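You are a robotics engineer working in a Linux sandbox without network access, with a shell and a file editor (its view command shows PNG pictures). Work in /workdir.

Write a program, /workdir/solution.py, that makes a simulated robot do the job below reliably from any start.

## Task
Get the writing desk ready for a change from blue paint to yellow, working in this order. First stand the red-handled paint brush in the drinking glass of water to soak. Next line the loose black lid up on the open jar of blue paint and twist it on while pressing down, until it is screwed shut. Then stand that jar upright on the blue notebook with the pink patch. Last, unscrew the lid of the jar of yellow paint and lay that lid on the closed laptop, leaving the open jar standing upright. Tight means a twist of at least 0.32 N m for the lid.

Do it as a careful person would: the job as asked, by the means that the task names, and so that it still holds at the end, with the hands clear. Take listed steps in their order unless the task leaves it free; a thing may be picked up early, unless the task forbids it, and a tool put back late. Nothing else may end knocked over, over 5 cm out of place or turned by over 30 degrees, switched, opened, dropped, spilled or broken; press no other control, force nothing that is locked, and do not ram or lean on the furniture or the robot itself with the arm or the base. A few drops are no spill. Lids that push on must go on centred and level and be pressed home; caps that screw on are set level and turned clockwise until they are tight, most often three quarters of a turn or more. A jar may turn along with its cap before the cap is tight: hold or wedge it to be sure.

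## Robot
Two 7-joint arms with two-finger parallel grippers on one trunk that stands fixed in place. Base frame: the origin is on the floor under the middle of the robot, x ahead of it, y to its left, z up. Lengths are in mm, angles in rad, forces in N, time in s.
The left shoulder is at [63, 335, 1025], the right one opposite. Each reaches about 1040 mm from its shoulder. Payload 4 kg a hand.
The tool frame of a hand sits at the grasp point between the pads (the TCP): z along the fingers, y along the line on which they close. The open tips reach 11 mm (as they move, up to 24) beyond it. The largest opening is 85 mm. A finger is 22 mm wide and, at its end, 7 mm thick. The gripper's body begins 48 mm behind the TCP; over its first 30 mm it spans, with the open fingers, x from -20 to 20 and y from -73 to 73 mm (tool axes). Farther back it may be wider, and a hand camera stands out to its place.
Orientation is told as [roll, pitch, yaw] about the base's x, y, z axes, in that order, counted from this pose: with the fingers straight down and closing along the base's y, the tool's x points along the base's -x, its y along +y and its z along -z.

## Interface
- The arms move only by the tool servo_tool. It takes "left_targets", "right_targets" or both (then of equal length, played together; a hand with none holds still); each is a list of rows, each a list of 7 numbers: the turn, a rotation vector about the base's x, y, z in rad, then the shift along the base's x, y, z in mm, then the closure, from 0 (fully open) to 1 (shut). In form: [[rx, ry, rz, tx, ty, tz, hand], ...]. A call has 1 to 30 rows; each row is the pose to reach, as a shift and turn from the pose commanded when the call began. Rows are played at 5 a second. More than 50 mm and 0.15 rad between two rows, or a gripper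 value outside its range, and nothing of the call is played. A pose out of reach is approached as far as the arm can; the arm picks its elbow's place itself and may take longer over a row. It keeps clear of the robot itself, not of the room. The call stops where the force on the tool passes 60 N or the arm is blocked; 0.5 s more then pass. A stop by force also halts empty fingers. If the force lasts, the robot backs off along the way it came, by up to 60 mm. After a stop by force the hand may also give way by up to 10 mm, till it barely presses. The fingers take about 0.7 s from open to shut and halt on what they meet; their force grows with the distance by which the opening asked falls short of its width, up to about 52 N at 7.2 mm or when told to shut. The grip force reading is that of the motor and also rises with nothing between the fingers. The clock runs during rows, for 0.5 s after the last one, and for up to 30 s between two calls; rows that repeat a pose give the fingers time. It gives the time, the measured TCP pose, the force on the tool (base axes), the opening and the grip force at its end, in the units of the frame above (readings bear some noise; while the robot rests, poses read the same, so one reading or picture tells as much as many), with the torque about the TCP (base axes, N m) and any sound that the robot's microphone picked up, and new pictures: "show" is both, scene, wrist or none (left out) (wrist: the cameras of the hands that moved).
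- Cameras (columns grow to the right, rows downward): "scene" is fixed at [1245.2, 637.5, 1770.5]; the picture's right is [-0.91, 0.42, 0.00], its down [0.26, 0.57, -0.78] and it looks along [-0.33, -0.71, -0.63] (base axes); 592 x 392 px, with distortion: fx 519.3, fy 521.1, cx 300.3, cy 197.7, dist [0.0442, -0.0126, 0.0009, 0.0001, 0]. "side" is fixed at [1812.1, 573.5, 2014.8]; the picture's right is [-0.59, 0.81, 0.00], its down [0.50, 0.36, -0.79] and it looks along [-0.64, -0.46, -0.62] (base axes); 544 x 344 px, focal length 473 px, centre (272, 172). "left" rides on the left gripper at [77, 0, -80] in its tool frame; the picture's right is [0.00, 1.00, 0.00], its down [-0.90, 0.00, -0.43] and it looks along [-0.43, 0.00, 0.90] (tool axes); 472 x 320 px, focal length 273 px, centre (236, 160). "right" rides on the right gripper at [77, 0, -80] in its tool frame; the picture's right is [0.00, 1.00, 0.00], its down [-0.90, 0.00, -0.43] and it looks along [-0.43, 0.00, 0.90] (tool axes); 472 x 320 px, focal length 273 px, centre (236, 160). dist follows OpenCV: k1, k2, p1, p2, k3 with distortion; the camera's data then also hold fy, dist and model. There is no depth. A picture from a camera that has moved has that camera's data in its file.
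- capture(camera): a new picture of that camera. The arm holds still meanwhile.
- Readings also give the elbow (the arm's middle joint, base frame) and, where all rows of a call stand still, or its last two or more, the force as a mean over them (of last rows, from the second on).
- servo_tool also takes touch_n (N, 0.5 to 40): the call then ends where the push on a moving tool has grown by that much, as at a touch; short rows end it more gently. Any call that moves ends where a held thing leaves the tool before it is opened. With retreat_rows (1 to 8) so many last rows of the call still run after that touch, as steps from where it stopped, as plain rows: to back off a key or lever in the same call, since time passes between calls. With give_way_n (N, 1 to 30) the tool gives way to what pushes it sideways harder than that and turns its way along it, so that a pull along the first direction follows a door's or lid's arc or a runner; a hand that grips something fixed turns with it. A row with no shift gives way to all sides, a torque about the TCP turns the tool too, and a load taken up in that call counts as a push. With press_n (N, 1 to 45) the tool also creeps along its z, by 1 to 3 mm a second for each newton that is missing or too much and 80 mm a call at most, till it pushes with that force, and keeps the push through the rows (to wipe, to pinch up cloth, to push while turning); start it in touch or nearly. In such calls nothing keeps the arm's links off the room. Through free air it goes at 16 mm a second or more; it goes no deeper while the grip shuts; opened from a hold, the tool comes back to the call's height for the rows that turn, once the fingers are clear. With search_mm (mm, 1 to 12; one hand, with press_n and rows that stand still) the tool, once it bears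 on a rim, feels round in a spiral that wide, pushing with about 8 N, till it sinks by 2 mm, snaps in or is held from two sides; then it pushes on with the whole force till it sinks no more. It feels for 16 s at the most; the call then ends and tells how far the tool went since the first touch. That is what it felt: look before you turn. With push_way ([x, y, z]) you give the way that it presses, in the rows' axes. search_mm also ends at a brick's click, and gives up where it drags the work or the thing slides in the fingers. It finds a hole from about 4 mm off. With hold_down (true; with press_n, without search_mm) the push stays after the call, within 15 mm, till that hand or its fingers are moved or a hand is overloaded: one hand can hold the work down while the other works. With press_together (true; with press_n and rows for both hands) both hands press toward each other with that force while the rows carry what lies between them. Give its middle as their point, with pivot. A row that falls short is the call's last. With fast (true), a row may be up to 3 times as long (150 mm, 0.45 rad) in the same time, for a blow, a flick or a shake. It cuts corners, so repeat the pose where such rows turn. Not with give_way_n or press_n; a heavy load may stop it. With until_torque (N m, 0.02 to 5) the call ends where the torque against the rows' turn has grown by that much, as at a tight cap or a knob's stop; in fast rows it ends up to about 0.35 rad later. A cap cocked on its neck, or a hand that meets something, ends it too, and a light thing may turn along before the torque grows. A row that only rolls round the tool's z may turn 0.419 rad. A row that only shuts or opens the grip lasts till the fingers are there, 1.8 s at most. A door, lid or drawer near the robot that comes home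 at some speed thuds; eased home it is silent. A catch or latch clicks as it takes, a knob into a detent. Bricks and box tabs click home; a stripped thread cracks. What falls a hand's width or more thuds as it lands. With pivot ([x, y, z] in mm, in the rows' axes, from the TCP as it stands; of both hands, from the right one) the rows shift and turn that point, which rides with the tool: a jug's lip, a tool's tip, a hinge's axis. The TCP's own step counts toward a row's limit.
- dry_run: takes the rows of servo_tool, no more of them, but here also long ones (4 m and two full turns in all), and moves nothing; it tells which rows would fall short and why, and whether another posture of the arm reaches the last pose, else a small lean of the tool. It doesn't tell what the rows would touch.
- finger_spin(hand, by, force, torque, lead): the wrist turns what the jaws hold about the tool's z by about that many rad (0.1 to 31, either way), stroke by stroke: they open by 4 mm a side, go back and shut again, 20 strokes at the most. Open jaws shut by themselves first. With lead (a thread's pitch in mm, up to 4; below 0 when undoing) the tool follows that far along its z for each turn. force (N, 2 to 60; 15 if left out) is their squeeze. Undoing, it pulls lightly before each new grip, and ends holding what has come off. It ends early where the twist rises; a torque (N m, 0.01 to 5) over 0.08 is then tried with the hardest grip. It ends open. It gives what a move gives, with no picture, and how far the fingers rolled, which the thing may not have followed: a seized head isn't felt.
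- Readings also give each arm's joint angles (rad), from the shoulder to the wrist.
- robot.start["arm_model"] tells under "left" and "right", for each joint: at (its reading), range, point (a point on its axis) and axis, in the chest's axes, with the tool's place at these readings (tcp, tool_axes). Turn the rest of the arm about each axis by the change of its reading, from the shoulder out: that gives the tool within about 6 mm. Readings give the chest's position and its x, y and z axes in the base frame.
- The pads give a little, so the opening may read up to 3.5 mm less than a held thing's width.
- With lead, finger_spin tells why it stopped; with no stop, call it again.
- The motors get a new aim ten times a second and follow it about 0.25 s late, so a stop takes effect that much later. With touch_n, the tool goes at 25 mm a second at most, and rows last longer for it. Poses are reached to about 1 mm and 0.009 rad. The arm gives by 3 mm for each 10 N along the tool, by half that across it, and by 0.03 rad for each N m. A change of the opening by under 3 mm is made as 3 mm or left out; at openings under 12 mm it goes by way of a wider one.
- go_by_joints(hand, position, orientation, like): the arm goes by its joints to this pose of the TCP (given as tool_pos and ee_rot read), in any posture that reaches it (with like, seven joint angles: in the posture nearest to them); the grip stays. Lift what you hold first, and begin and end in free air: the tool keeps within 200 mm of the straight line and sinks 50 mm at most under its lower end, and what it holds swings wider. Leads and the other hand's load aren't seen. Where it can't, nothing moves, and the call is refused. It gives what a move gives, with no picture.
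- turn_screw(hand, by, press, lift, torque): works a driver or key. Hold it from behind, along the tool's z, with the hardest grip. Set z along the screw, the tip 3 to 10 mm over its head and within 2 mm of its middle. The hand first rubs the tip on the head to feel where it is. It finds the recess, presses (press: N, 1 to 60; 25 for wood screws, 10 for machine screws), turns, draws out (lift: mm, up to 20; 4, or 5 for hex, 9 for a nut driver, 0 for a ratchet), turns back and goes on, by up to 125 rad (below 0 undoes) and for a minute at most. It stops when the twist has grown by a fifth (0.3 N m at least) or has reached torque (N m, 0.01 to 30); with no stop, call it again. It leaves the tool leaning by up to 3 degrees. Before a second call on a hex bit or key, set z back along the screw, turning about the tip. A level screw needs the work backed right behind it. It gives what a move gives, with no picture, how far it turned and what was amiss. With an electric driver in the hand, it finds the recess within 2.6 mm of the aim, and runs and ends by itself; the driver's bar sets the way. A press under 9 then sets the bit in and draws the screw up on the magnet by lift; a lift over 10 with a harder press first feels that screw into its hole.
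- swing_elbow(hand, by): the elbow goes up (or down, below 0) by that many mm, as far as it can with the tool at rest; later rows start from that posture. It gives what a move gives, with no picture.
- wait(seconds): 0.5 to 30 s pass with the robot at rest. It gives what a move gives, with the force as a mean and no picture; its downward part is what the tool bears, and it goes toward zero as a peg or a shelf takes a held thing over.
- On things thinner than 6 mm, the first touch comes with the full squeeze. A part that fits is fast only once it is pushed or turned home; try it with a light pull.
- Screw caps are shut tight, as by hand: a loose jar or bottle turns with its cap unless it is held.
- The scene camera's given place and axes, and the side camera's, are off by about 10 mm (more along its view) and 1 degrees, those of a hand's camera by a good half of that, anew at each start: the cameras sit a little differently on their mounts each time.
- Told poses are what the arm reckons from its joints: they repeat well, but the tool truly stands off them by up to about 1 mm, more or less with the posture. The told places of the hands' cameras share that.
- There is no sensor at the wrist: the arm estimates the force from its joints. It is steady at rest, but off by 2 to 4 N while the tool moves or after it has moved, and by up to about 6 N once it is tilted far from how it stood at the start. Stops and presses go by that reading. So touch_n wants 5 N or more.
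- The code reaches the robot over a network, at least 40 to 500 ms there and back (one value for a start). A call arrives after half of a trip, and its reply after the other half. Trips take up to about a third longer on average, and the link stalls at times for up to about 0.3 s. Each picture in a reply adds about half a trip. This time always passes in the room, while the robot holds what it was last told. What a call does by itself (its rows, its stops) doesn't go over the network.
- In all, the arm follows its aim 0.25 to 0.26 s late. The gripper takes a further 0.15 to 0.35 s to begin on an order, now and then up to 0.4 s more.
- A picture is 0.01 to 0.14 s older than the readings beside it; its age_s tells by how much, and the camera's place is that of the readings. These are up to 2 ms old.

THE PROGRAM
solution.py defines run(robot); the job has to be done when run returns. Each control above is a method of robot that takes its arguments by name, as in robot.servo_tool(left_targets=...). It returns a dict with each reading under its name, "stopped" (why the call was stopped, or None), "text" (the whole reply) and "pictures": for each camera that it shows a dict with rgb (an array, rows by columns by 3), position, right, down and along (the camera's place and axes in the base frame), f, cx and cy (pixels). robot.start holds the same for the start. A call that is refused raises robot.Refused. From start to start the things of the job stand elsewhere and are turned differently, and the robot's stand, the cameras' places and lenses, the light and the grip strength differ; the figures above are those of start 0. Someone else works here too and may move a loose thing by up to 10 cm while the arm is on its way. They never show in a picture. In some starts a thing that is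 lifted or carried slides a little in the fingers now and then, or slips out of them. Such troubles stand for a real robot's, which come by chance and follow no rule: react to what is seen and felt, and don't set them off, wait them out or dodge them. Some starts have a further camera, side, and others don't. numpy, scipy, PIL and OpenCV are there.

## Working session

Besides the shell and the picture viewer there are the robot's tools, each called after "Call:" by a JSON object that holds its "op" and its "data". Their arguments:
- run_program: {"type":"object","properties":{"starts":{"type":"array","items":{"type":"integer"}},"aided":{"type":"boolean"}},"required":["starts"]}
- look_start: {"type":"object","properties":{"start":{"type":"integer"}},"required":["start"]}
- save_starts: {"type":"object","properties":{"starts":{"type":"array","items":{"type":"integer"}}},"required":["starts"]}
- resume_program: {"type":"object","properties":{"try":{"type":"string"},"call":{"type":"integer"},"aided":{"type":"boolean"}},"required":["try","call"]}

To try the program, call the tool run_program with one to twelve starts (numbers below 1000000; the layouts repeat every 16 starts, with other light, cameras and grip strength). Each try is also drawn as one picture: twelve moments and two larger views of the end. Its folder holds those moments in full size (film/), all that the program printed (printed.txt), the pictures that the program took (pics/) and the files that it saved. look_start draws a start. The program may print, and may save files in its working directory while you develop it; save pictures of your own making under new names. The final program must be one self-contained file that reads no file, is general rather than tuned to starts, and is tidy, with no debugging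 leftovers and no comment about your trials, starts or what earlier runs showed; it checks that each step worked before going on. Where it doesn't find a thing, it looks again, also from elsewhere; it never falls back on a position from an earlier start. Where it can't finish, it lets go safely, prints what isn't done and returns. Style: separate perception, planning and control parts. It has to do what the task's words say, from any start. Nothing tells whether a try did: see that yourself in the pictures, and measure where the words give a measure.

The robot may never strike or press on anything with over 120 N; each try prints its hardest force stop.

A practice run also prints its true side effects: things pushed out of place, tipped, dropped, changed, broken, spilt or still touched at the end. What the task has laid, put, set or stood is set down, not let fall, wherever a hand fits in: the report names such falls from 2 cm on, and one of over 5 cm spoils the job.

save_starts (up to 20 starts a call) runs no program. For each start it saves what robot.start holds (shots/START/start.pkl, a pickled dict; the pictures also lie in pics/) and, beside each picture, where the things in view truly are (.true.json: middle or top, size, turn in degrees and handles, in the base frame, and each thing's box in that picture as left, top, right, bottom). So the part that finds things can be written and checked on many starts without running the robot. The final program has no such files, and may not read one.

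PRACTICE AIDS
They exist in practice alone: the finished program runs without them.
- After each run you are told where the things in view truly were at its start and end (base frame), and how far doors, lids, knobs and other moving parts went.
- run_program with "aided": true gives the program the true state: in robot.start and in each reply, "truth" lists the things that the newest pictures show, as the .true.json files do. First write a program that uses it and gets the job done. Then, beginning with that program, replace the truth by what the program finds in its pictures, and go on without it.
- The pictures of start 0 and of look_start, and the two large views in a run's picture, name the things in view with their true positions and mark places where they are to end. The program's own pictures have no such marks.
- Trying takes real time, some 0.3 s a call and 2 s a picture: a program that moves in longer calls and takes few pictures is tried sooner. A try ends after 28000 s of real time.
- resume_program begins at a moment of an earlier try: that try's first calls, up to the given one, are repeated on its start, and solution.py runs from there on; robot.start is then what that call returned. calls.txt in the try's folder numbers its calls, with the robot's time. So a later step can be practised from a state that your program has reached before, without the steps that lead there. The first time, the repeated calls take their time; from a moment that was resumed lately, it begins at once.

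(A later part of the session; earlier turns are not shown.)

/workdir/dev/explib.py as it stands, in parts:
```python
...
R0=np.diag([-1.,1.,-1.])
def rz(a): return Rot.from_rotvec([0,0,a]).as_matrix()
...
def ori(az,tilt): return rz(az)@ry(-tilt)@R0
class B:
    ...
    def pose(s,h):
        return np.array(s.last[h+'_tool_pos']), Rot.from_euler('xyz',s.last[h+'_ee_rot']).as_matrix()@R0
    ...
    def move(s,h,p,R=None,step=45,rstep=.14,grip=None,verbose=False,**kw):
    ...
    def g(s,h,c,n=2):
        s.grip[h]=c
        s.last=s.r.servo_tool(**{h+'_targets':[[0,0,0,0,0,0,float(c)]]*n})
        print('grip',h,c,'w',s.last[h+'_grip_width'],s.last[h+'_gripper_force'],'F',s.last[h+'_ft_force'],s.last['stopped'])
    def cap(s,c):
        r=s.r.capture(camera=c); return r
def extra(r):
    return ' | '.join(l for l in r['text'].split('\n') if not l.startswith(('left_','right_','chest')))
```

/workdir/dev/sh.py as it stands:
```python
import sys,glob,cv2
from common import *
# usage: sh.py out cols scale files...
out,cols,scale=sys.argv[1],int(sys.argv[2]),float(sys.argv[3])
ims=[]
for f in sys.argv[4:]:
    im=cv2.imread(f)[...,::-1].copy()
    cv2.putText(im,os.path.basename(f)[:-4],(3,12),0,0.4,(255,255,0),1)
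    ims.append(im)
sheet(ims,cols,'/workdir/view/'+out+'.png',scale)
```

View /workdir/view/a.png

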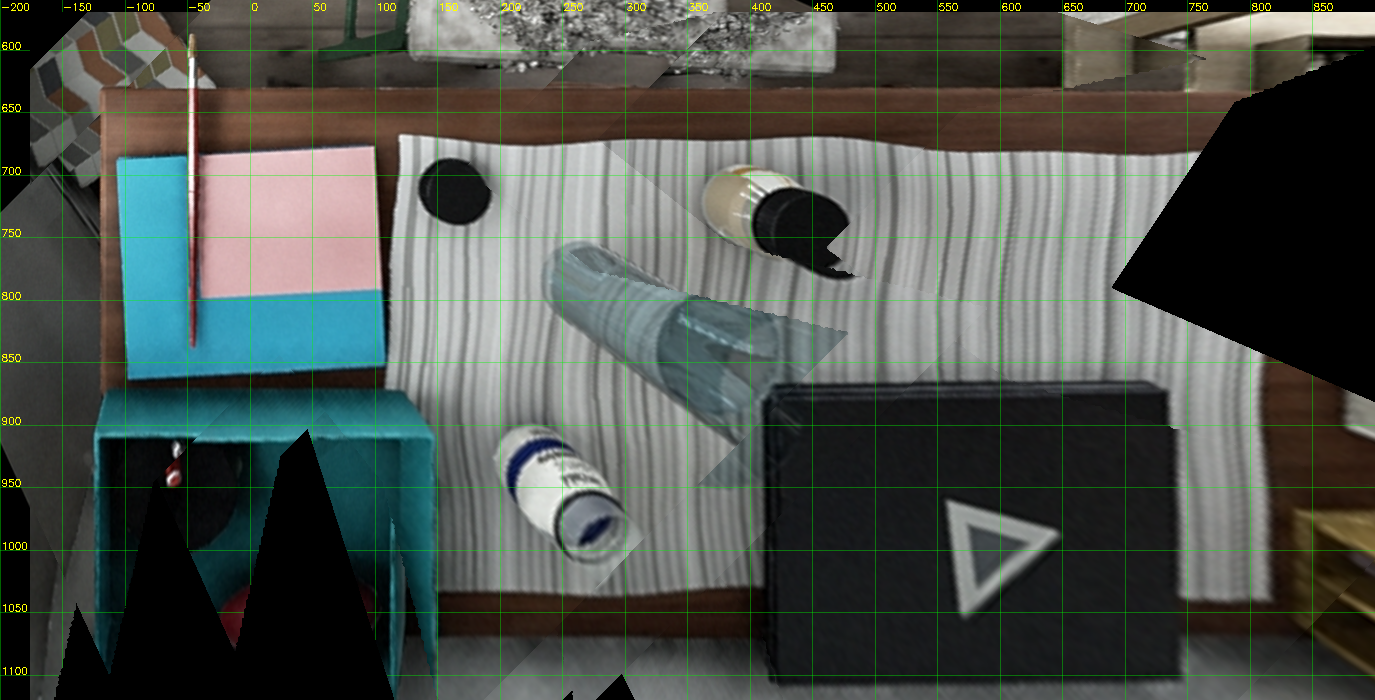

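```bash
cd /workdir
cat > dev/e3.py <<'E'
def tr(b,c='scene'):
    r=b.cap(c)
    T=[t for t in r['truth'] if t['name'] in('lid','paint jar')]
    print('TRUTH',[(t['name'],t['centre'],t['yaw'],t['tilt']) for t in T]); return T
def top(az,tilt): return ori(az,tilt)@rz(np.pi)
def joints(b,h,p,R,like=None):
    e=Rot.from_matrix(R@R0.T).as_euler('xyz')
    kw={} if like is None else {'like':like}
    b.last=b.r.go_by_joints(hand=h,position=[float(v) for v in p],orientation=[float(v) for v in e],**kw)
    print('joints',b.last[h+'_tool_pos'],b.last[h+'_joint angles'],b.last[h+'_elbow'],extra(b.last))
def run(robot):
    b=B(robot)
    Rh=top(np.radians(-45),np.radians(85)); a=Rh[:,2]
    jar=np.array([653.,-311,761])
    P=jar+[0,0,27]-6*np.array([.707,-.707,0])
    joints(b,'left',P-a*170+[0,0,130],Rh,[0.8,1.0,0,1.5,0,-0.9,0])
    b.move('right',[560,-400,1000],ori(0,0))
    T=tr(b,'right')
    lid=np.array([t['centre'] for t in T if t['name']=='lid' and t['centre'][2]<790][0])
    b.move('right',[lid[0],lid[1],1000],ori(np.radians(135),0))
    Rt=ori(np.radians(160),0)
    b.move('right',[lid[0],lid[1],850],Rt,grip=0.2)
    b.move('right',[lid[0],lid[1],786],Rt,step=20)
    b.g('right',1,5); tr(b,'right')
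    b.move('right',[lid[0],lid[1],920],Rt,step=25)
    Rt=ori(np.radians(180),0)
    b.move('right',[jar[0],jar[1],940],Rt); tr(b,'right')
    b.move('left',P-a*80,Rh); tr(b,'left')
    b.move('left',P,Rh,step=20); b.g('left',1,5); tr(b,'left')
    b.move('right',[jar[0],jar[1],870],Rt,step=20); tr(b,'left'); b.cap('right')
    b.move('right',[jar[0],jar[1],835],Rt,step=3,touch_n=6); print(extra(b.last)); tr(b,'left'); tr(b,'scene')
E
cat dev/explib.py dev/e3.py > solution.py
```

```text
(no output)
```

Call:
{"op": "run_program", "data": {"starts": [7], "aided": true}}

```text
start 7: the program ran to its end; ended at 36 s after 22 calls; force stops 0; side effects: open jar is still touched; open jar/cap is still touched; picture: runs/005_start7/film.png
truly, at the start (base frame, mm): paint brush middle [469.0, -532.0, 776.0], turned -135.0 degrees; water glass top [717.0, -436.0, 770.0], turned -21.0 degrees; paint jar middle [653.0, -311.0, 795.0], turned -152.0 degrees; notebook middle [541.0, -541.0, 766.0], turned 138.0 degrees; paint jar middle [785.0, -234.0, 795.0], turned 135.0 degrees; laptop middle [996.0, -317.0, 766.0], turned 53.0 degrees; desk lamp arm middle [621.0, -737.0, 1034.0], turned to -0.3 degrees (shut -10.0, open 80.0); desk lamp head middle [683.0, -682.0, 1223.0], turned to 0.0 degrees (shut -50.0, open 10.0); desk lamp switch middle [598.0, -670.0, 795.0], turned to -0.0 degrees (shut 0.0, open 50.0); potted snake plant middle [375.0, -847.0, 895.0], turned 135.0 degrees; charm drawing middle [568.0, -878.0, 1009.0], turned 171.0 degrees; charm drawing middle [567.0, -878.0, 1145.0], turned 171.0 degrees; desk lamp middle [617.0, -695.0, 789.0], turned 135.0 degrees; lid middle [615.0, -389.0, 769.0], turned 135.0 degrees; lid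 middle [786.0, -234.0, 826.0], turned 135.0 degrees; drinking glass middle [717.0, -435.0, 823.0], turned -21.0 degrees
truly, at the end (base frame, mm): paint brush middle [469.0, -532.0, 776.0], turned -135.0 degrees; water glass top [714.0, -433.0, 770.0], turned -22.0 degrees; paint jar middle [654.0, -310.0, 795.0], turned -152.0 degrees; notebook middle [541.0, -541.0, 766.0], turned 138.0 degrees; paint jar middle [785.0, -234.0, 795.0], turned 135.0 degrees; laptop middle [996.0, -317.0, 766.0], turned 53.0 degrees; lid middle [650.0, -311.0, 837.0], turned 155.0 degrees; drinking glass middle [714.0, -433.0, 823.0], turned -22.0 degrees; lid middle [786.0, -234.0, 826.0], turned 135.0 degrees; woven desk mat middle [934.0, -276.0, 761.0], its own corners [[1313.0, -157.0, 761.0], [1058.0, 103.0, 761.0], [558.0, -386.0, 761.0], [812.0, -645.0, 761.0]], 100% lying open; laptop lid middle [998.0, -319.0, 775.0], turned to -0.0 degrees (shut 0.0, open 105.0); desk tray middle [686.0, -679.0, 783.0], turned 135.0 degrees; desk lamp middle [617.0, -695.0, 789.0], turned 135.0 degrees; writing desk drawer middle [988.0, -136.0, 669.0], slid to 0.0 (shut 0.0, open 270.0); glasses case middle [755.0, -691.0, 784.0], turned 139.0 degrees; brush pen middle [926.0, -578.0, 995.0], turned -135.0 degrees
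truly, parts that move: desk lamp arm turns from -10 (shut) to 80 (open) degrees: -0.3 at the start, -0.3 to -0.3 on the way, -0.3 at the end; desk lamp head turns from -50 (shut) to 10 (open) degrees: 0 at the start, 0 to 0 on the way, 0 at the end; desk lamp switch turns from 0 (shut) to 50 (open) degrees: -0 at the start, -0 to -0 on the way, -0 at the end; binder clip jaw turns from 0 (shut) to 30 (open) degrees: -0 at the start, -0 to -0 on the way, -0 at the end; binder clip jaw turns from 0 (shut) to 30 (open) degrees: -0 at the start, -0 to -0 on the way, -0 at the end; binder clip jaw turns from 0 (shut) to 30 (open) degrees: -0 at the start, -0 to -0 on the way, -0 at the end; laptop lid turns from 0 (shut) to 105 (open) degrees: -0 at the start, -0 to -0 on the way, -0 at the end; writing desk drawer slides from 0 (shut) to 270 (open) mm: 0 at the start, 0 to 0 on the way, 0 at the end
.21] w 50.0 50.4 stop None q [-0.061, 0.77, -0.197, 1.068, 0.143, 1.314, -0.119] [351.0, -352.9, 1327.9]
TRUTH [('paint jar', [654.0, -310.0, 795.0], -152.0, 1), ('paint jar', [785.0, -234.0, 795.0], 135.0, 1), ('lid', [651.0, -311.0, 916.0], 155.0, 1), ('lid', [786.0, -234.0, 826.0], 135.0, 1)]
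move left [ 592.4 -250.4  795. ] err [-0.6 -0.7 -0.6] 0.008 F [2.6, 1.1, -2.8] T [-0.25, -0.64, -0.52] w 85.3 0.0 stop None q [0.661, 1.361, -0.293, 1.578, 0.042, -1.26, 0.276] [388.0, 82.2, 1114.0]
TRUTH [('paint jar', [654.0, -310.0, 795.0], -152.0, 1), ('paint jar', [785.0, -234.0, 795.0], 135.0, 1), ('lid', [650.0, -311.0, 917.0], 155.0, 1), ('lid', [786.0, -234.0, 826.0], 135.0, 1)]
move left [ 648.8 -306.8  788. ] err [ 0. -0.  0.] 0.006 F [2.7, 1.9, -2.0] T [-0.21, -0.5, -0.45] w 85.3 0.1 stop None q [0.695, 1.438, -0.286, 1.25, 0.026, -1.016, 0.271] [384.1, 67.0, 1083.1]
grip left 1 w 58.0 49.6 F [4.9, 1.0, -3.3] None
TRUTH [('paint jar', [654.0, -310.0, 795.0], -152.0, 1), ('paint jar', [785.0, -234.0, 795.0], 135.0, 1), ('lid', [650.0, -311.0, 917.0], 155.0, 1), ('lid', [786.0, -234.0, 826.0], 135.0, 1)]
move right [ 653. -311.  870.] err [-0.7  0.   0.4] 0.006 F [0.4, -0.3, 1.8] T [0.12, -0.08, 0.05] w 50.0 49.5 stop None q [-0.073, 0.834, -0.215, 1.176, 0.173, 1.148, -0.136] [369.9, -357.7, 1307.9]
TRUTH [('paint jar', [654.0, -310.0, 795.0], -152.0, 1), ('paint jar', [785.0, -234.0, 795.0], 135.0, 1), ('lid', [649.0, -311.0, 848.0], 155.0, 1), ('lid', [786.0, -234.0, 826.0], 135.0, 1)]
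move right [ 653. -311.  835.] err [-0.3  0.4 25.1] 0.007 F [-0.5, -1.3, 1.8] T [0.27, -0.1, -0.15] w 50.0 49.5 stop stopped in row 6 (right hand): the force on the tool changed by as much as was asked; the commanded pose now lies on the row's line, as far along as the tool got q [-0.073, 0.846, -0.211, 1.189, 0.175, 1.124, -0.138] [373.0, -357.9, 1305.1]
clock: 35.3 | right joints allow a turn about the tool's z of: [3.491, -3.665] | stopped in row 6 (right hand): the force on the tool changed by as much as was asked; the commanded pose now lies on the row's line, as far along as the tool got
TRUTH [('paint jar', [654.0, -310.0, 795.0], -152.0, 1), ('paint jar', [785.0, -234.0, 795.0], 135.0, 1), ('lid', [650.0, -311.0, 837.0], 155.0, 1), ('lid', [786.0, -234.0, 826.0], 135.0, 1)]
TRUTH [('paint jar', [654.0, -310.0, 795.0], -152.0, 1), ('paint jar', [785.0, -234.0, 795.0], 135.0, 1), ('lid', [650.0, -311.0, 837.0], 155.0, 1), ('lid', [786.0, -234.0, 826.0], 135.0, 1)]
```

```bash
cd /workdir/dev; cut -c1-330 ../runs/005_start7/printed.txt | head -10;  python3 sh.py a 4 0.9 $(ls ../runs/005_start7/pics/*.png | grep -v 000_ | sed -n '1,3p;5p;7,9p')  ../runs/005_start7/film/$(ls ../runs/005_start7/film | sed -n 6p); ls ../runs/005_start7/film
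```

```text
joints [528.6, -187.5, 932.8] [0.616, 0.998, -0.363, 2.028, -0.063, -1.353, 0.316] [351.1, 131.0, 1254.9] clock: 9.9
move right [ 560 -400 1000] err [ 0.4  0.4 -0.1] 0.006 F [0.2, -2.0, 2.6] T [0.22, 0.04, -0.1] w 85.3 0.1 stop None q [0.171, 0.531, 0.522, 1.351, -0.258, 1.332, -2.791] [273.0, -299.0, 1385.9]
TRUTH [('paint jar', [653.0, -311.0, 795.0], -152.0, 1), ('paint jar', [785.0, -234.0, 795.0], 135.0, 1), ('lid', [615.0, -389.0, 769.0], 135.0, 0), ('lid', [786.0, -234.0, 826.0], 135.0, 1)]
move right [ 615. -389. 1000.] err [ 0.4 -0.6  0.4] 0.011 F [0.5, 0.4, -0.4] T [0.0, 0.16, 0.06] w 85.3 0.0 stop None q [-0.113, 0.641, -0.01, 1.098, 0.007, 1.412, -0.674] [309.0, -363.9, 1362.0]
move right [ 615. -389.  850.] err [-0.2 -0.1 -0.1] 0.009 F [-0.8, -1.5, -0.1] T [0.19, -0.19, -0.06] w 68.4 0.4 stop None q [-0.178, 0.771, -0.127, 1.372, 0.106, 0.998, -0.325] [347.1, -387.0, 1326.9]
move right [ 615. -389.  786.] err [ 2.6 -0.4  6.3] 0.02 F [-2.2, -0.6, 10.1] T [-0.07, -0.94, 0.07] w 68.0 0.0 stop None q [-0.173, 0.85, -0.113, 1.424, 0.113, 0.853, -0.328] [370.0, -389.8, 1303.0]
grip right 1 w 50.0 50.6 F [-1.7, -0.7, 9.0] None
TRUTH [('paint jar', [654.0, -310.0, 795.0], -152.0, 1), ('paint jar', [785.0, -234.0, 795.0], 135.0, 1), ('lid', [615.0, -388.0, 769.0], 135.0, 0), ('lid', [786.0, -234.0, 826.0], 135.0, 1)]
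move right [ 615. -389.  920.] err [-2.9  0.6 -6. ] 0.026 F [-1.4, 0.0, -1.1] T [0.28, -0.18, -0.15] w 50.0 49.6 stop None q [-0.173, 0.714, -0.124, 1.257, 0.084, 1.204, -0.302] [330.1, -383.1, 1343.1]
move right [ 653. -311.  940.] err [ 0.8 -0.1 -0.4] 0.003 F [-2.0, -0.8, 0.4] T [0.11, -0.27, -0.21] w 50.0 50.4 stop None q [-0.061, 0.77, -0.197, 1.068, 0.143, 1.314, -0.119] [351.0, -352.9, 1327.9]
00_0s.png
01_10s.png
02_10s.png
03_16s.png
04_21s.png
05_21s.png
06_27s.png
07_27s.png
08_33s.png
09_36s.png
10_36s.png
11_36s.png
```

View /workdir/view/a.png

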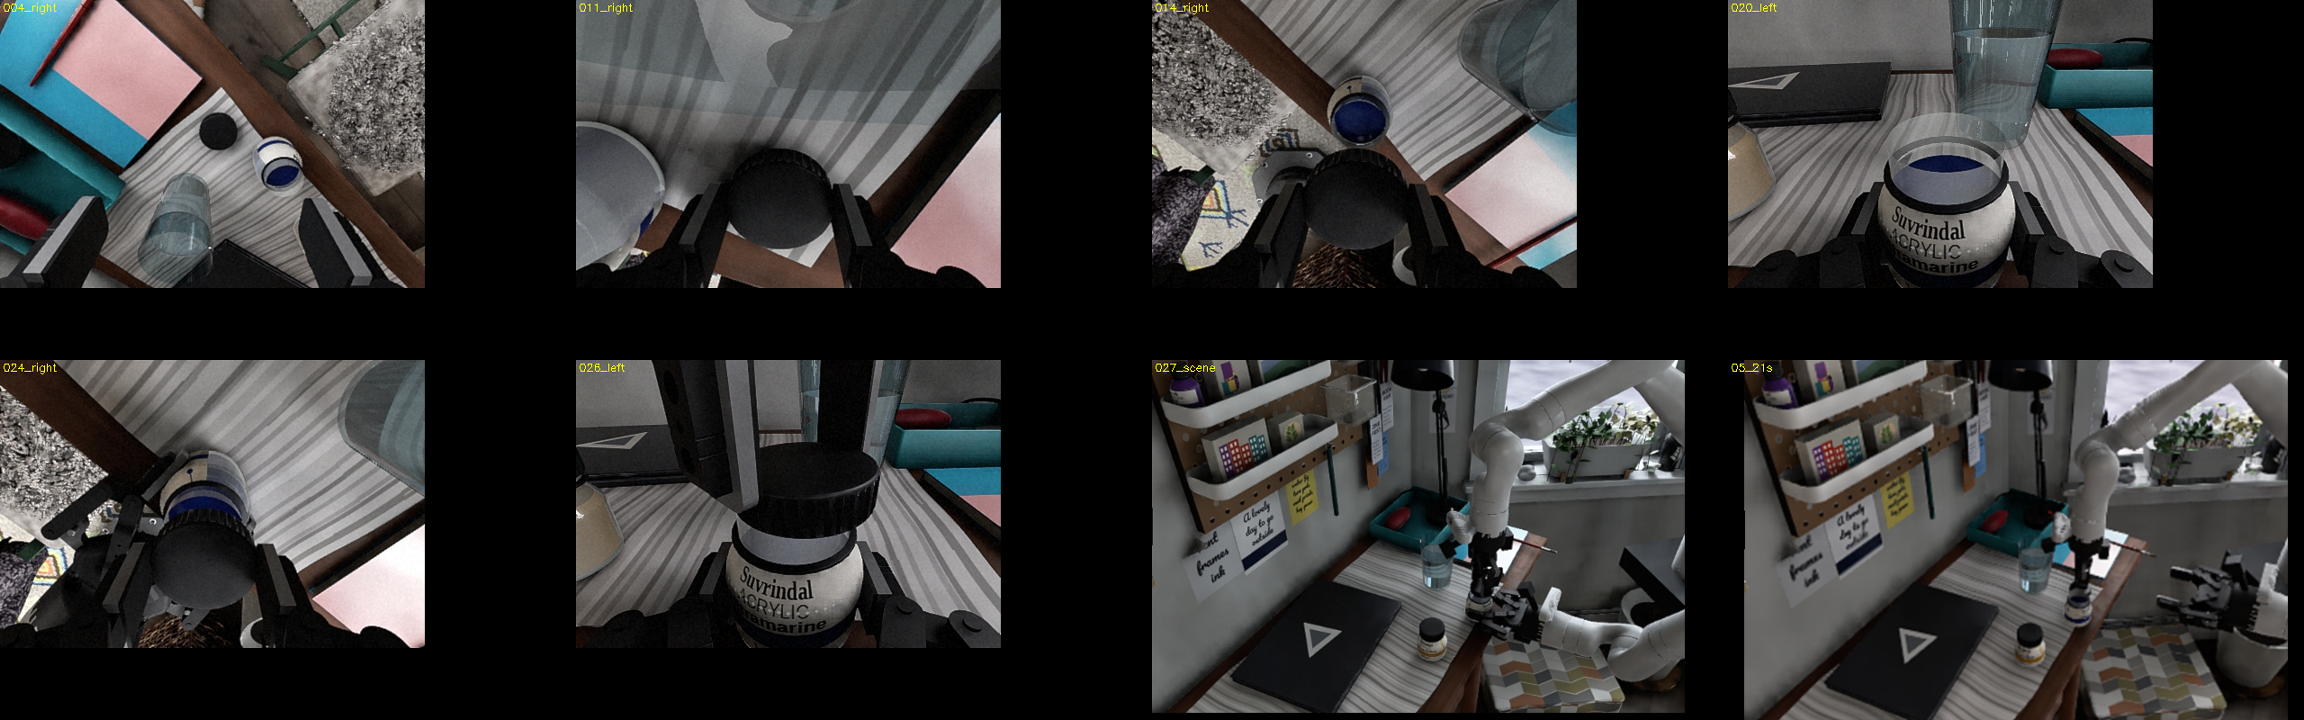

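```bash
cd /workdir; cat > dev/e4.py <<'E'
def tr(b,c='left'):
    r=b.cap(c)
    T=[t for t in r['truth'] if t['name'] in('lid','paint jar') and t['centre'][0]<700]
    print('TRUTH',[(t['name'],t['centre'],t['yaw'],t['tilt']) for t in T]); return T
def show(b,tag):
    r=b.last
    print(tag,r['right_tool_pos'],r['right_ee_rot'],'F',r['right_ft_force'],'T',r['right_ft_torque'],'w',r['right_grip_width'],'| L F',r['left_ft_force'],'T',r['left_ft_torque'],'|',extra(r).split('|',2)[-1])
def run(robot):
    b=B(robot); b.last=robot.wait(seconds=0.5); b.grip={'left':1.,'right':1.}
    p,R=b.pose('right')
    b.move('right',p+[0,0,8]); b.move('right',p+[4,1,8]); tr(b)
    b.move('right',p+[4,1,-16],step=2,touch_n=6); show(b,'touch'); tr(b)
    for k in range(3):
        for j in range(3):
            rows=[[0,0,-0.13*(i+1),0,0,0,1] for i in range(4)]
            b.last=robot.servo_tool(right_targets=rows,press_n=10,until_torque=0.45); show(b,'turn')
            if b.last['stopped']: break
        tr(b)
        if b.last['stopped']: break
        b.g('right',0.28,3)
        p,R=b.pose('right')
        b.move('right',p,ori(np.pi,0),rstep=0.3)
        b.g('right',1,4)
E
cat dev/explib.py dev/e4.py > solution.py
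```

```text
(no output)
```

Call:
{"op": "resume_program", "data": {"try": "005_start7", "call": 22, "aided": true}}

```text
start 7: the program ran to its end; ended at 71 s after 24 calls; force stops 0; side effects: open jar is still touched; open jar/cap is still touched; picture: runs/006_start7/film.png
truly, at the start (base frame, mm): paint brush middle [469.0, -532.0, 776.0], turned -135.0 degrees; water glass top [717.0, -436.0, 770.0], turned -21.0 degrees; paint jar middle [653.0, -311.0, 795.0], turned -152.0 degrees; notebook middle [541.0, -541.0, 766.0], turned 138.0 degrees; paint jar middle [785.0, -234.0, 795.0], turned 135.0 degrees; laptop middle [996.0, -317.0, 766.0], turned 53.0 degrees; desk lamp arm middle [621.0, -737.0, 1034.0], turned to -0.3 degrees (shut -10.0, open 80.0); desk lamp head middle [683.0, -682.0, 1223.0], turned to 0.0 degrees (shut -50.0, open 10.0); desk lamp switch middle [598.0, -670.0, 795.0], turned to -0.0 degrees (shut 0.0, open 50.0); potted snake plant middle [375.0, -847.0, 895.0], turned 135.0 degrees; charm drawing middle [568.0, -878.0, 1009.0], turned 171.0 degrees; charm drawing middle [567.0, -878.0, 1145.0], turned 171.0 degrees; desk lamp middle [617.0, -695.0, 789.0], turned 135.0 degrees; lid middle [615.0, -389.0, 769.0], turned 135.0 degrees; lid middle [786.0, -234.0, 826.0], turned 135.0 degrees; drinking glass middle [717.0, -435.0, 823.0], turned -21.0 degrees
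truly, at the end (base frame, mm): paint brush middle [469.0, -532.0, 776.0], turned -135.0 degrees; water glass top [714.0, -433.0, 770.0], turned -22.0 degrees; paint jar middle [656.0, -309.0, 795.0], turned -151.0 degrees; notebook middle [541.0, -541.0, 766.0], turned 138.0 degrees; paint jar middle [785.0, -234.0, 795.0], turned 135.0 degrees; laptop middle [996.0, -317.0, 766.0], turned 53.0 degrees; lid middle [656.0, -309.0, 826.0], turned -106.0 degrees; drinking glass middle [714.0, -433.0, 823.0], turned -22.0 degrees; lid middle [786.0, -234.0, 826.0], turned 135.0 degrees; woven desk mat middle [934.0, -276.0, 761.0], its own corners [[1313.0, -157.0, 761.0], [1058.0, 103.0, 761.0], [558.0, -385.0, 761.0], [812.0, -645.0, 761.0]], 100% lying open; laptop lid middle [998.0, -319.0, 775.0], turned to -0.0 degrees (shut 0.0, open 105.0); desk lamp switch middle [598.0, -670.0, 795.0], turned to -0.0 degrees (shut 0.0, open 50.0); desk tray middle [686.0, -679.0, 783.0], turned 135.0 degrees; desk lamp middle [617.0, -695.0, 789.0], turned 135.0 degrees; writing desk drawer middle [988.0, -136.0, 669.0], slid to 0.0 (shut 0.0, open 270.0); glasses case middle [755.0, -691.0, 784.0], turned 139.0 degrees
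truly, parts that move: desk lamp arm turns from -10 (shut) to 80 (open) degrees: -0.3 at the start, -0.3 to -0.3 on the way, -0.3 at the end; desk lamp head turns from -50 (shut) to 10 (open) degrees: 0 at the start, 0 to 0 on the way, 0 at the end; desk lamp switch turns from 0 (shut) to 50 (open) degrees: -0 at the start, -0 to -0 on the way, -0 at the end; binder clip jaw turns from 0 (shut) to 30 (open) degrees: -0 at the start, -0 to -0 on the way, -0 at the end; binder clip jaw turns from 0 (shut) to 30 (open) degrees: -0 at the start, -0 to -0 on the way, -0 at the end; binder clip jaw turns from 0 (shut) to 30 (open) degrees: -0 at the start, -0 to -0 on the way, -0 at the end; laptop lid turns from 0 (shut) to 105 (open) degrees: -0 at the start, -0 to -0 on the way, -0 at the end; writing desk drawer slides from 0 (shut) to 270 (open) mm: 0 at the start, 0 to 0 on the way, 0 at the end
oints allow a turn about the tool's z of: [2.443, -4.712]
turn [656.6, -311.1, 851.0] [-0.002, 0.005, 1.586] F [-7.6, -2.6, 11.0] T [0.08, -0.15, 0.01] w 50.0 | L F [9.8, 1.1, -3.0] T [-0.46, -0.33, -0.85] |  right joints allow a turn about the tool's z of: [1.92, -5.236]
TRUTH [('paint jar', [657.0, -308.0, 795.0], -151.0, 0), ('lid', [657.0, -308.0, 828.0], 66.0, 0)]
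grip right 0.28 w 61.6 0.0 F [-1.3, -0.3, 0.0] None
move right [ 655.2 -312.1  851.3] err [ 2.1  2.3 -5.8] 0.007 F [-0.1, -1.7, 2.1] T [0.29, 0.08, -0.1] w 61.6 0.1 stop None q [-0.206, 0.925, -0.52, 1.175, 0.456, 1.154, -0.325] [385.8, -404.0, 1280.9]
grip right 1 w 50.8 50.0 F [-0.9, -1.4, 2.2] None
turn [657.7, -311.0, 844.4] [0.005, 0.002, 2.622] F [-3.3, -2.9, 7.9] T [0.4, 0.1, -0.14] w 50.8 | L F [5.2, 1.3, -2.1] T [-0.23, -0.41, -0.65] |  right joints allow a turn about the tool's z of: [2.967, -4.189]
turn [656.8, -312.4, 844.2] [0.007, 0.002, 2.1] F [-5.2, -3.7, 9.8] T [0.17, 0.03, -0.02] w 50.8 | L F [4.6, 2.4, -2.8] T [-0.49, -0.47, -0.6] |  right joints allow a turn about the tool's z of: [2.443, -4.712]
turn [656.4, -311.9, 843.9] [0.005, 0.0, 1.585] F [-4.4, -1.3, 8.3] T [-0.06, 0.02, -0.02] w 50.8 | L F [5.3, 3.5, -3.0] T [-0.47, -0.41, -0.33] |  right joints allow a turn about the tool's z of: [1.92, -5.236]
TRUTH [('paint jar', [656.0, -308.0, 795.0], -151.0, 0), ('lid', [656.0, -308.0, 826.0], -24.0, 0)]
grip right 0.28 w 61.6 0.0 F [-0.1, 1.1, 0.5] None
move right [ 655.1 -311.6  844.1] err [ 2.3  1.7 -5.2] 0.005 F [0.2, 1.5, 2.3] T [-0.1, 0.14, 0.04] w 61.6 0.0 stop None q [-0.25, 0.955, -0.613, 1.18, 0.531, 1.161, -0.365] [389.2, -421.0, 1271.1]
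grip right 1 w 50.0 49.8 F [0.4, 1.3, 2.3] None
turn [657.5, -311.0, 838.0] [-0.005, 0.002, 2.614] F [-2.0, -0.8, 9.9] T [0.01, 0.01, -0.15] w 50.0 | L F [5.0, 2.4, -2.8] T [-0.32, -0.49, -0.55] |  right joints allow a turn about the tool's z of: [2.967, -4.189]
turn [656.9, -312.0, 837.8] [-0.002, 0.002, 2.094] F [-5.2, -3.9, 10.3] T [0.27, 0.23, -0.03] w 50.0 | L F [5.0, 1.0, -2.8] T [-0.32, -0.39, -0.49] |  right joints allow a turn about the tool's z of: [2.443, -4.712]
turn [655.7, -312.5, 837.7] [-0.002, 0.003, 1.696] F [-2.3, 0.4, 1.4] T [0.18, -0.01, -0.33] w 50.0 | L F [3.8, 2.3, -1.9] T [-0.11, -0.49, -0.27] |  stopped in row 4 (right hand): the torque grew by the amount asked; the commanded pose is now the measured one
TRUTH [('paint jar', [656.0, -309.0, 795.0], -151.0, 0), ('lid', [656.0, -309.0, 826.0], -106.0, 0)]
```

```bash
cd /workdir/dev; cut -c1-280 ../runs/006_start7/printed.txt | head -9;  python3 sh.py a 3 1 $(ls ../runs/006_start7/pics/*left.png | tail -5) 
```

```text
move right [ 653.  -310.5  868.1] err [-0.8 -0.2 -0.4] 0.0 F [0.4, -0.2, 0.4] T [0.14, 0.08, -0.02] w 50.0 49.6 stop None q [-0.073, 0.838, -0.211, 1.182, 0.171, 1.141, -0.136] [370.0, -357.9, 1308.0]
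move right [ 657.  -309.5  868.1] err [ 0.3  0.3 -0.5] 0.0 F [0.1, -0.5, 0.7] T [0.14, -0.09, -0.22] w 50.0 50.2 stop None q [-0.068, 0.85, -0.209, 1.155, 0.171, 1.155, -0.136] [373.9, -357.0, 1304.1]
TRUTH [('paint jar', [654.0, -310.0, 795.0], -152.0, 1), ('lid', [654.0, -309.0, 845.0], 155.0, 1)]
move right [ 657.  -309.5  844.1] err [-0.1 -0.1  8.2] 0.003 F [0.3, 0.4, 1.5] T [0.24, 0.07, -0.03] w 50.0 50.1 stop stopped in row 12 (right hand): the force on the tool changed by as much as was asked; the commanded pose now lies on the row's line, as far along as the tool got
touch [656.9, -309.6, 852.3] [-0.002, 0.0, -3.135] F [0.3, 0.4, 1.5] T [0.24, 0.07, -0.03] w 50.0 | L F [4.0, 2.3, -3.1] T [-0.43, -0.53, -0.6] |  stopped in row 12 (right hand): the force on the tool changed by as much as was asked; the commanded pose now lies on the row's line,
TRUTH [('paint jar', [654.0, -310.0, 795.0], -151.0, 0), ('lid', [654.0, -310.0, 829.0], 155.0, 0)]
turn [657.8, -310.5, 851.6] [0.001, 0.003, 2.625] F [-4.7, -3.0, 11.7] T [0.42, -0.22, -0.16] w 50.0 | L F [7.8, 0.9, -2.8] T [-0.53, -0.41, -0.68] |  right joints allow a turn about the tool's z of: [2.967, -4.189]
turn [657.0, -311.2, 851.2] [-0.002, 0.003, 2.109] F [-3.4, -2.4, 8.3] T [0.15, 0.22, 0.05] w 50.0 | L F [9.0, 2.1, -2.6] T [-0.27, -0.21, -0.84] |  right joints allow a turn about the tool's z of: [2.443, -4.712]
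turn [656.6, -311.1, 851.0] [-0.002, 0.005, 1.586] F [-7.6, -2.6, 11.0] T [0.08, -0.15, 0.01] w 50.0 | L F [9.8, 1.1, -3.0] T [-0.46, -0.33, -0.85] |  right joints allow a turn about the tool's z of: [1.92, -5.236]
```

View /workdir/view/a.png

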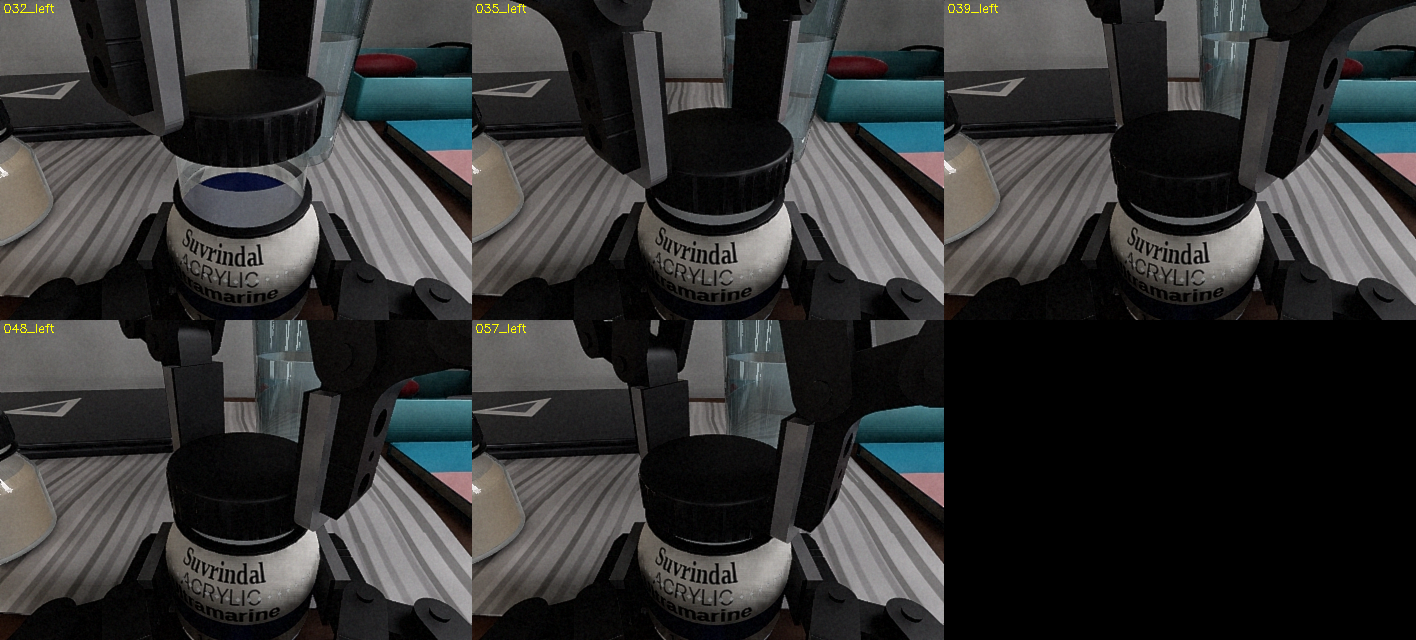

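```bash
cd /workdir; tail -3 runs/006_start7/calls.txt; cat > dev/e5.py <<'E'
def tr(b,c='left'):
    r=b.cap(c)
    T=[t for t in r['truth'] if t['name'] in('lid','paint jar') and t['centre'][0]<700]
    print('TRUTH',[(t['name'],t['centre'],t['yaw'],t['tilt']) for t in T]); return T
def show(b,tag):
    r=b.last
    print(tag,r['right_tool_pos'],r['right_ee_rot'][2],'F',r['right_ft_force'],'Tz',r['right_ft_torque'][2],'w',r['right_grip_width'],'| L',r['left_ee_rot'],'T',r['left_ft_torque'][2],'|',extra(r).split('|',2)[-1].split(']')[-1])
def run(robot):
    b=B(robot); b.last=robot.wait(seconds=0.5); b.grip={'left':1.,'right':1.}
    show(b,'start')
    for k in range(10):
        b.last=robot.servo_tool(right_targets=[[0,0,-0.025,0,0,0,1]]*3); show(b,'tight')
        if k%3==2: tr(b)
    for k in range(14):
        b.last=robot.servo_tool(right_targets=[[0,0,0.04,0,0,0,1]]*3); show(b,'undo')
        if k%3==2: tr(b)
E
cat dev/explib.py dev/e5.py > solution.py
```

```text
44 69.1 s servo_tool
45 70.7 s servo_tool
46 70.9 s capture
```

Call:
{"op": "resume_program", "data": {"try": "006_start7", "call": 46, "aided": true}}

```text
start 7: the program ran to its end; ended at 106 s after 32 calls; force stops 0; side effects: open jar is still touched; open jar/cap is still touched; picture: runs/007_start7/film.png
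truly, at the start (base frame, mm): paint brush middle [469.0, -532.0, 776.0], turned -135.0 degrees; water glass top [717.0, -436.0, 770.0], turned -21.0 degrees; paint jar middle [653.0, -311.0, 795.0], turned -152.0 degrees; notebook middle [541.0, -541.0, 766.0], turned 138.0 degrees; paint jar middle [785.0, -234.0, 795.0], turned 135.0 degrees; laptop middle [996.0, -317.0, 766.0], turned 53.0 degrees; desk lamp arm middle [621.0, -737.0, 1034.0], turned to -0.3 degrees (shut -10.0, open 80.0); desk lamp head middle [683.0, -682.0, 1223.0], turned to 0.0 degrees (shut -50.0, open 10.0); desk lamp switch middle [598.0, -670.0, 795.0], turned to -0.0 degrees (shut 0.0, open 50.0); potted snake plant middle [375.0, -847.0, 895.0], turned 135.0 degrees; charm drawing middle [568.0, -878.0, 1009.0], turned 171.0 degrees; charm drawing middle [567.0, -878.0, 1145.0], turned 171.0 degrees; desk lamp middle [617.0, -695.0, 789.0], turned 135.0 degrees; lid middle [615.0, -389.0, 769.0], turned 135.0 degrees; lid middle [786.0, -234.0, 826.0], turned 135.0 degrees; drinking glass middle [717.0, -435.0, 823.0], turned -21.0 degrees
truly, at the end (base frame, mm): paint brush middle [469.0, -532.0, 776.0], turned -135.0 degrees; water glass top [714.0, -433.0, 770.0], turned -22.0 degrees; paint jar middle [655.0, -309.0, 795.0], turned -151.0 degrees; notebook middle [541.0, -541.0, 766.0], turned 138.0 degrees; paint jar middle [785.0, -234.0, 795.0], turned 135.0 degrees; laptop middle [996.0, -317.0, 766.0], turned 53.0 degrees; lid middle [656.0, -309.0, 826.0], turned -88.0 degrees; drinking glass middle [714.0, -433.0, 823.0], turned -22.0 degrees; lid middle [786.0, -234.0, 826.0], turned 135.0 degrees; woven desk mat middle [934.0, -276.0, 761.0], its own corners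 [[1313.0, -157.0, 761.0], [1058.0, 103.0, 761.0], [558.0, -385.0, 761.0], [812.0, -645.0, 761.0]], 100% lying open; laptop lid middle [998.0, -319.0, 775.0], turned to -0.0 degrees (shut 0.0, open 105.0); desk lamp switch middle [598.0, -670.0, 795.0], turned to -0.0 degrees (shut 0.0, open 50.0); desk tray middle [686.0, -679.0, 783.0], turned 135.0 degrees; desk lamp middle [617.0, -695.0, 789.0], turned 135.0 degrees; writing desk drawer middle [988.0, -136.0, 669.0], slid to 0.0 (shut 0.0, open 270.0); glasses case middle [755.0, -691.0, 784.0], turned 139.0 degrees
truly, parts that move: desk lamp arm turns from -10 (shut) to 80 (open) degrees: -0.3 at the start, -0.3 to -0.3 on the way, -0.3 at the end; desk lamp head turns from -50 (shut) to 10 (open) degrees: 0 at the start, 0 to 0 on the way, 0 at the end; desk lamp switch turns from 0 (shut) to 50 (open) degrees: -0 at the start, -0 to -0 on the way, -0 at the end; laptop lid turns from 0 (shut) to 105 (open) degrees: -0 at the start, -0 to -0 on the way, -0 at the end; writing desk drawer slides from 0 (shut) to 270 (open) mm: 0 at the start, 0 to 0 on the way, 0 at the end
[('paint jar', [656.0, -309.0, 795.0], -153.0, 0), ('lid', [656.0, -309.0, 826.0], -113.0, 0)]
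tight [655.6, -312.4, 837.7] 1.552 F [-2.0, -3.0, 2.5] Tz 0.69 w 50.0 | L [0.169, 1.485, 2.499] T -1.02 | 
tight [656.0, -312.4, 837.6] 1.529 F [-3.6, -2.4, 2.9] Tz 0.56 w 50.0 | L [0.176, 1.483, 2.506] T -1.02 | 
tight [655.6, -312.4, 837.5] 1.508 F [-2.5, -2.3, 2.1] Tz 0.72 w 50.0 | L [0.178, 1.483, 2.503] T -1.31 | 
TRUTH [('paint jar', [656.0, -309.0, 795.0], -153.0, 0), ('lid', [656.0, -309.0, 826.0], -117.0, 0)]
tight [655.8, -312.2, 837.6] 1.493 F [-3.1, -2.3, 2.7] Tz 0.9 w 50.0 | L [0.194, 1.484, 2.508] T -1.55 | 
undo [656.0, -312.4, 837.7] 1.513 F [-3.0, -1.5, 2.5] Tz 0.48 w 50.0 | L [0.189, 1.484, 2.519] T -1.02 | 
undo [655.8, -312.4, 837.7] 1.534 F [-1.5, -2.1, 1.7] Tz -0.16 w 50.0 | L [0.175, 1.485, 2.522] T -0.29 | 
undo [656.2, -312.2, 837.7] 1.557 F [0.1, -0.8, 0.9] Tz -0.67 w 50.0 | L [0.157, 1.485, 2.52] T 0.13 | 
TRUTH [('paint jar', [656.0, -308.0, 795.0], -151.0, 0), ('lid', [656.0, -308.0, 826.0], -114.0, 0)]
undo [656.2, -312.2, 837.6] 1.597 F [0.1, -0.3, 0.3] Tz -0.8 w 50.0 | L [0.148, 1.486, 2.513] T 0.15 | 
undo [656.3, -312.2, 837.6] 1.639 F [0.4, 0.0, 0.9] Tz -0.72 w 50.0 | L [0.143, 1.485, 2.508] T 0.16 | 
undo [656.4, -312.1, 837.7] 1.677 F [-0.4, -0.6, 1.2] Tz -0.88 w 50.0 | L [0.139, 1.487, 2.505] T 0.13 | 
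TRUTH [('paint jar', [656.0, -308.0, 795.0], -151.0, 0), ('lid', [656.0, -308.0, 826.0], -107.0, 0)]
undo [656.3, -312.0, 837.9] 1.721 F [0.3, -0.4, 1.3] Tz -0.71 w 50.0 | L [0.138, 1.487, 2.501] T 0.07 | 
undo [656.3, -312.1, 838.0] 1.766 F [0.6, -0.2, 1.7] Tz -0.62 w 50.0 | L [0.136, 1.487, 2.498] T -0.01 | 
undo [656.5, -311.9, 837.9] 1.808 F [1.0, -2.2, 4.2] Tz -0.5 w 50.0 | L [0.131, 1.487, 2.489] T -0.1 | 
TRUTH [('paint jar', [656.0, -308.0, 795.0], -151.0, 0), ('lid', [656.0, -308.0, 826.0], -100.0, 0)]
undo [656.4, -312.0, 838.0] 1.847 F [0.1, -2.3, 2.5] Tz -0.43 w 50.0 | L [0.139, 1.487, 2.496] T -0.29 | 
undo [656.5, -311.9, 837.9] 1.889 F [0.4, -1.4, 5.3] Tz -0.23 w 50.0 | L [0.134, 1.487, 2.49] T -0.36 | 
undo [656.6, -312.0, 838.0] 1.932 F [0.0, -1.8, 2.4] Tz -0.2 w 50.0 | L [0.139, 1.487, 2.492] T -0.45 | 
TRUTH [('paint jar', [656.0, -309.0, 795.0], -151.0, 0), ('lid', [656.0, -308.0, 826.0], -93.0, 0)]
undo [656.7, -311.8, 837.9] 1.974 F [0.0, -1.5, 4.1] Tz -0.21 w 50.0 | L [0.132, 1.487, 2.484] T -0.43 | 
undo [656.7, -312.1, 838.2] 2.016 F [1.1, -0.4, 3.2] Tz -0.26 w 50.0 | L [0.129, 1.487, 2.478] T -0.44 |
```

```bash
cd /workdir; cat runs/007*/printed.txt | cut -c1-200 | head -22
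```

```text
start [656.1, -312.3, 837.7] 1.698 F [-1.8, 0.4, 1.0] Tz -0.37 w 50.0 | L [0.159, 1.486, 2.519] T -0.24 | clock: 72.2
tight [655.9, -312.3, 837.7] 1.684 F [-1.6, -0.8, 0.8] Tz -0.18 w 50.0 | L [0.159, 1.487, 2.506] T -0.55 | 
tight [656.0, -312.4, 837.8] 1.67 F [-3.2, -1.7, 2.2] Tz 0.27 w 50.0 | L [0.164, 1.485, 2.501] T -1.11 | 
tight [655.8, -312.4, 837.8] 1.651 F [-2.3, -1.6, 2.0] Tz 0.38 w 50.0 | L [0.166, 1.485, 2.498] T -1.16 | 
TRUTH [('paint jar', [656.0, -309.0, 795.0], -152.0, 0), ('lid', [656.0, -309.0, 826.0], -109.0, 0)]
tight [655.8, -312.4, 837.6] 1.626 F [-1.4, -1.5, 2.4] Tz 0.43 w 50.0 | L [0.164, 1.485, 2.494] T -1.16 | 
tight [655.9, -312.4, 837.6] 1.604 F [-1.7, -1.7, 2.6] Tz 0.43 w 50.0 | L [0.166, 1.485, 2.496] T -1.2 | 
tight [655.9, -312.4, 837.9] 1.574 F [-2.2, -2.0, 3.3] Tz 0.63 w 50.0 | L [0.166, 1.485, 2.498] T -1.07 | 
TRUTH [('paint jar', [656.0, -309.0, 795.0], -153.0, 0), ('lid', [656.0, -309.0, 826.0], -113.0, 0)]
tight [655.6, -312.4, 837.7] 1.552 F [-2.0, -3.0, 2.5] Tz 0.69 w 50.0 | L [0.169, 1.485, 2.499] T -1.02 | 
tight [656.0, -312.4, 837.6] 1.529 F [-3.6, -2.4, 2.9] Tz 0.56 w 50.0 | L [0.176, 1.483, 2.506] T -1.02 | 
tight [655.6, -312.4, 837.5] 1.508 F [-2.5, -2.3, 2.1] Tz 0.72 w 50.0 | L [0.178, 1.483, 2.503] T -1.31 | 
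TRUTH [('paint jar', [656.0, -309.0, 795.0], -153.0, 0), ('lid', [656.0, -309.0, 826.0], -117.0, 0)]
tight [655.8, -312.2, 837.6] 1.493 F [-3.1, -2.3, 2.7] Tz 0.9 w 50.0 | L [0.194, 1.484, 2.508] T -1.55 | 
undo [656.0, -312.4, 837.7] 1.513 F [-3.0, -1.5, 2.5] Tz 0.48 w 50.0 | L [0.189, 1.484, 2.519] T -1.02 | 
undo [655.8, -312.4, 837.7] 1.534 F [-1.5, -2.1, 1.7] Tz -0.16 w 50.0 | L [0.175, 1.485, 2.522] T -0.29 | 
undo [656.2, -312.2, 837.7] 1.557 F [0.1, -0.8, 0.9] Tz -0.67 w 50.0 | L [0.157, 1.485, 2.52] T 0.13 | 
TRUTH [('paint jar', [656.0, -308.0, 795.0], -151.0, 0), ('lid', [656.0, -308.0, 826.0], -114.0, 0)]
undo [656.2, -312.2, 837.6] 1.597 F [0.1, -0.3, 0.3] Tz -0.8 w 50.0 | L [0.148, 1.486, 2.513] T 0.15 | 
undo [656.3, -312.2, 837.6] 1.639 F [0.4, 0.0, 0.9] Tz -0.72 w 50.0 | L [0.143, 1.485, 2.508] T 0.16 | 
undo [656.4, -312.1, 837.7] 1.677 F [-0.4, -0.6, 1.2] Tz -0.88 w 50.0 | L [0.139, 1.487, 2.505] T 0.13 | 
TRUTH [('paint jar', [656.0, -308.0, 795.0], -151.0, 0), ('lid', [656.0, -308.0, 826.0], -107.0, 0)]
```

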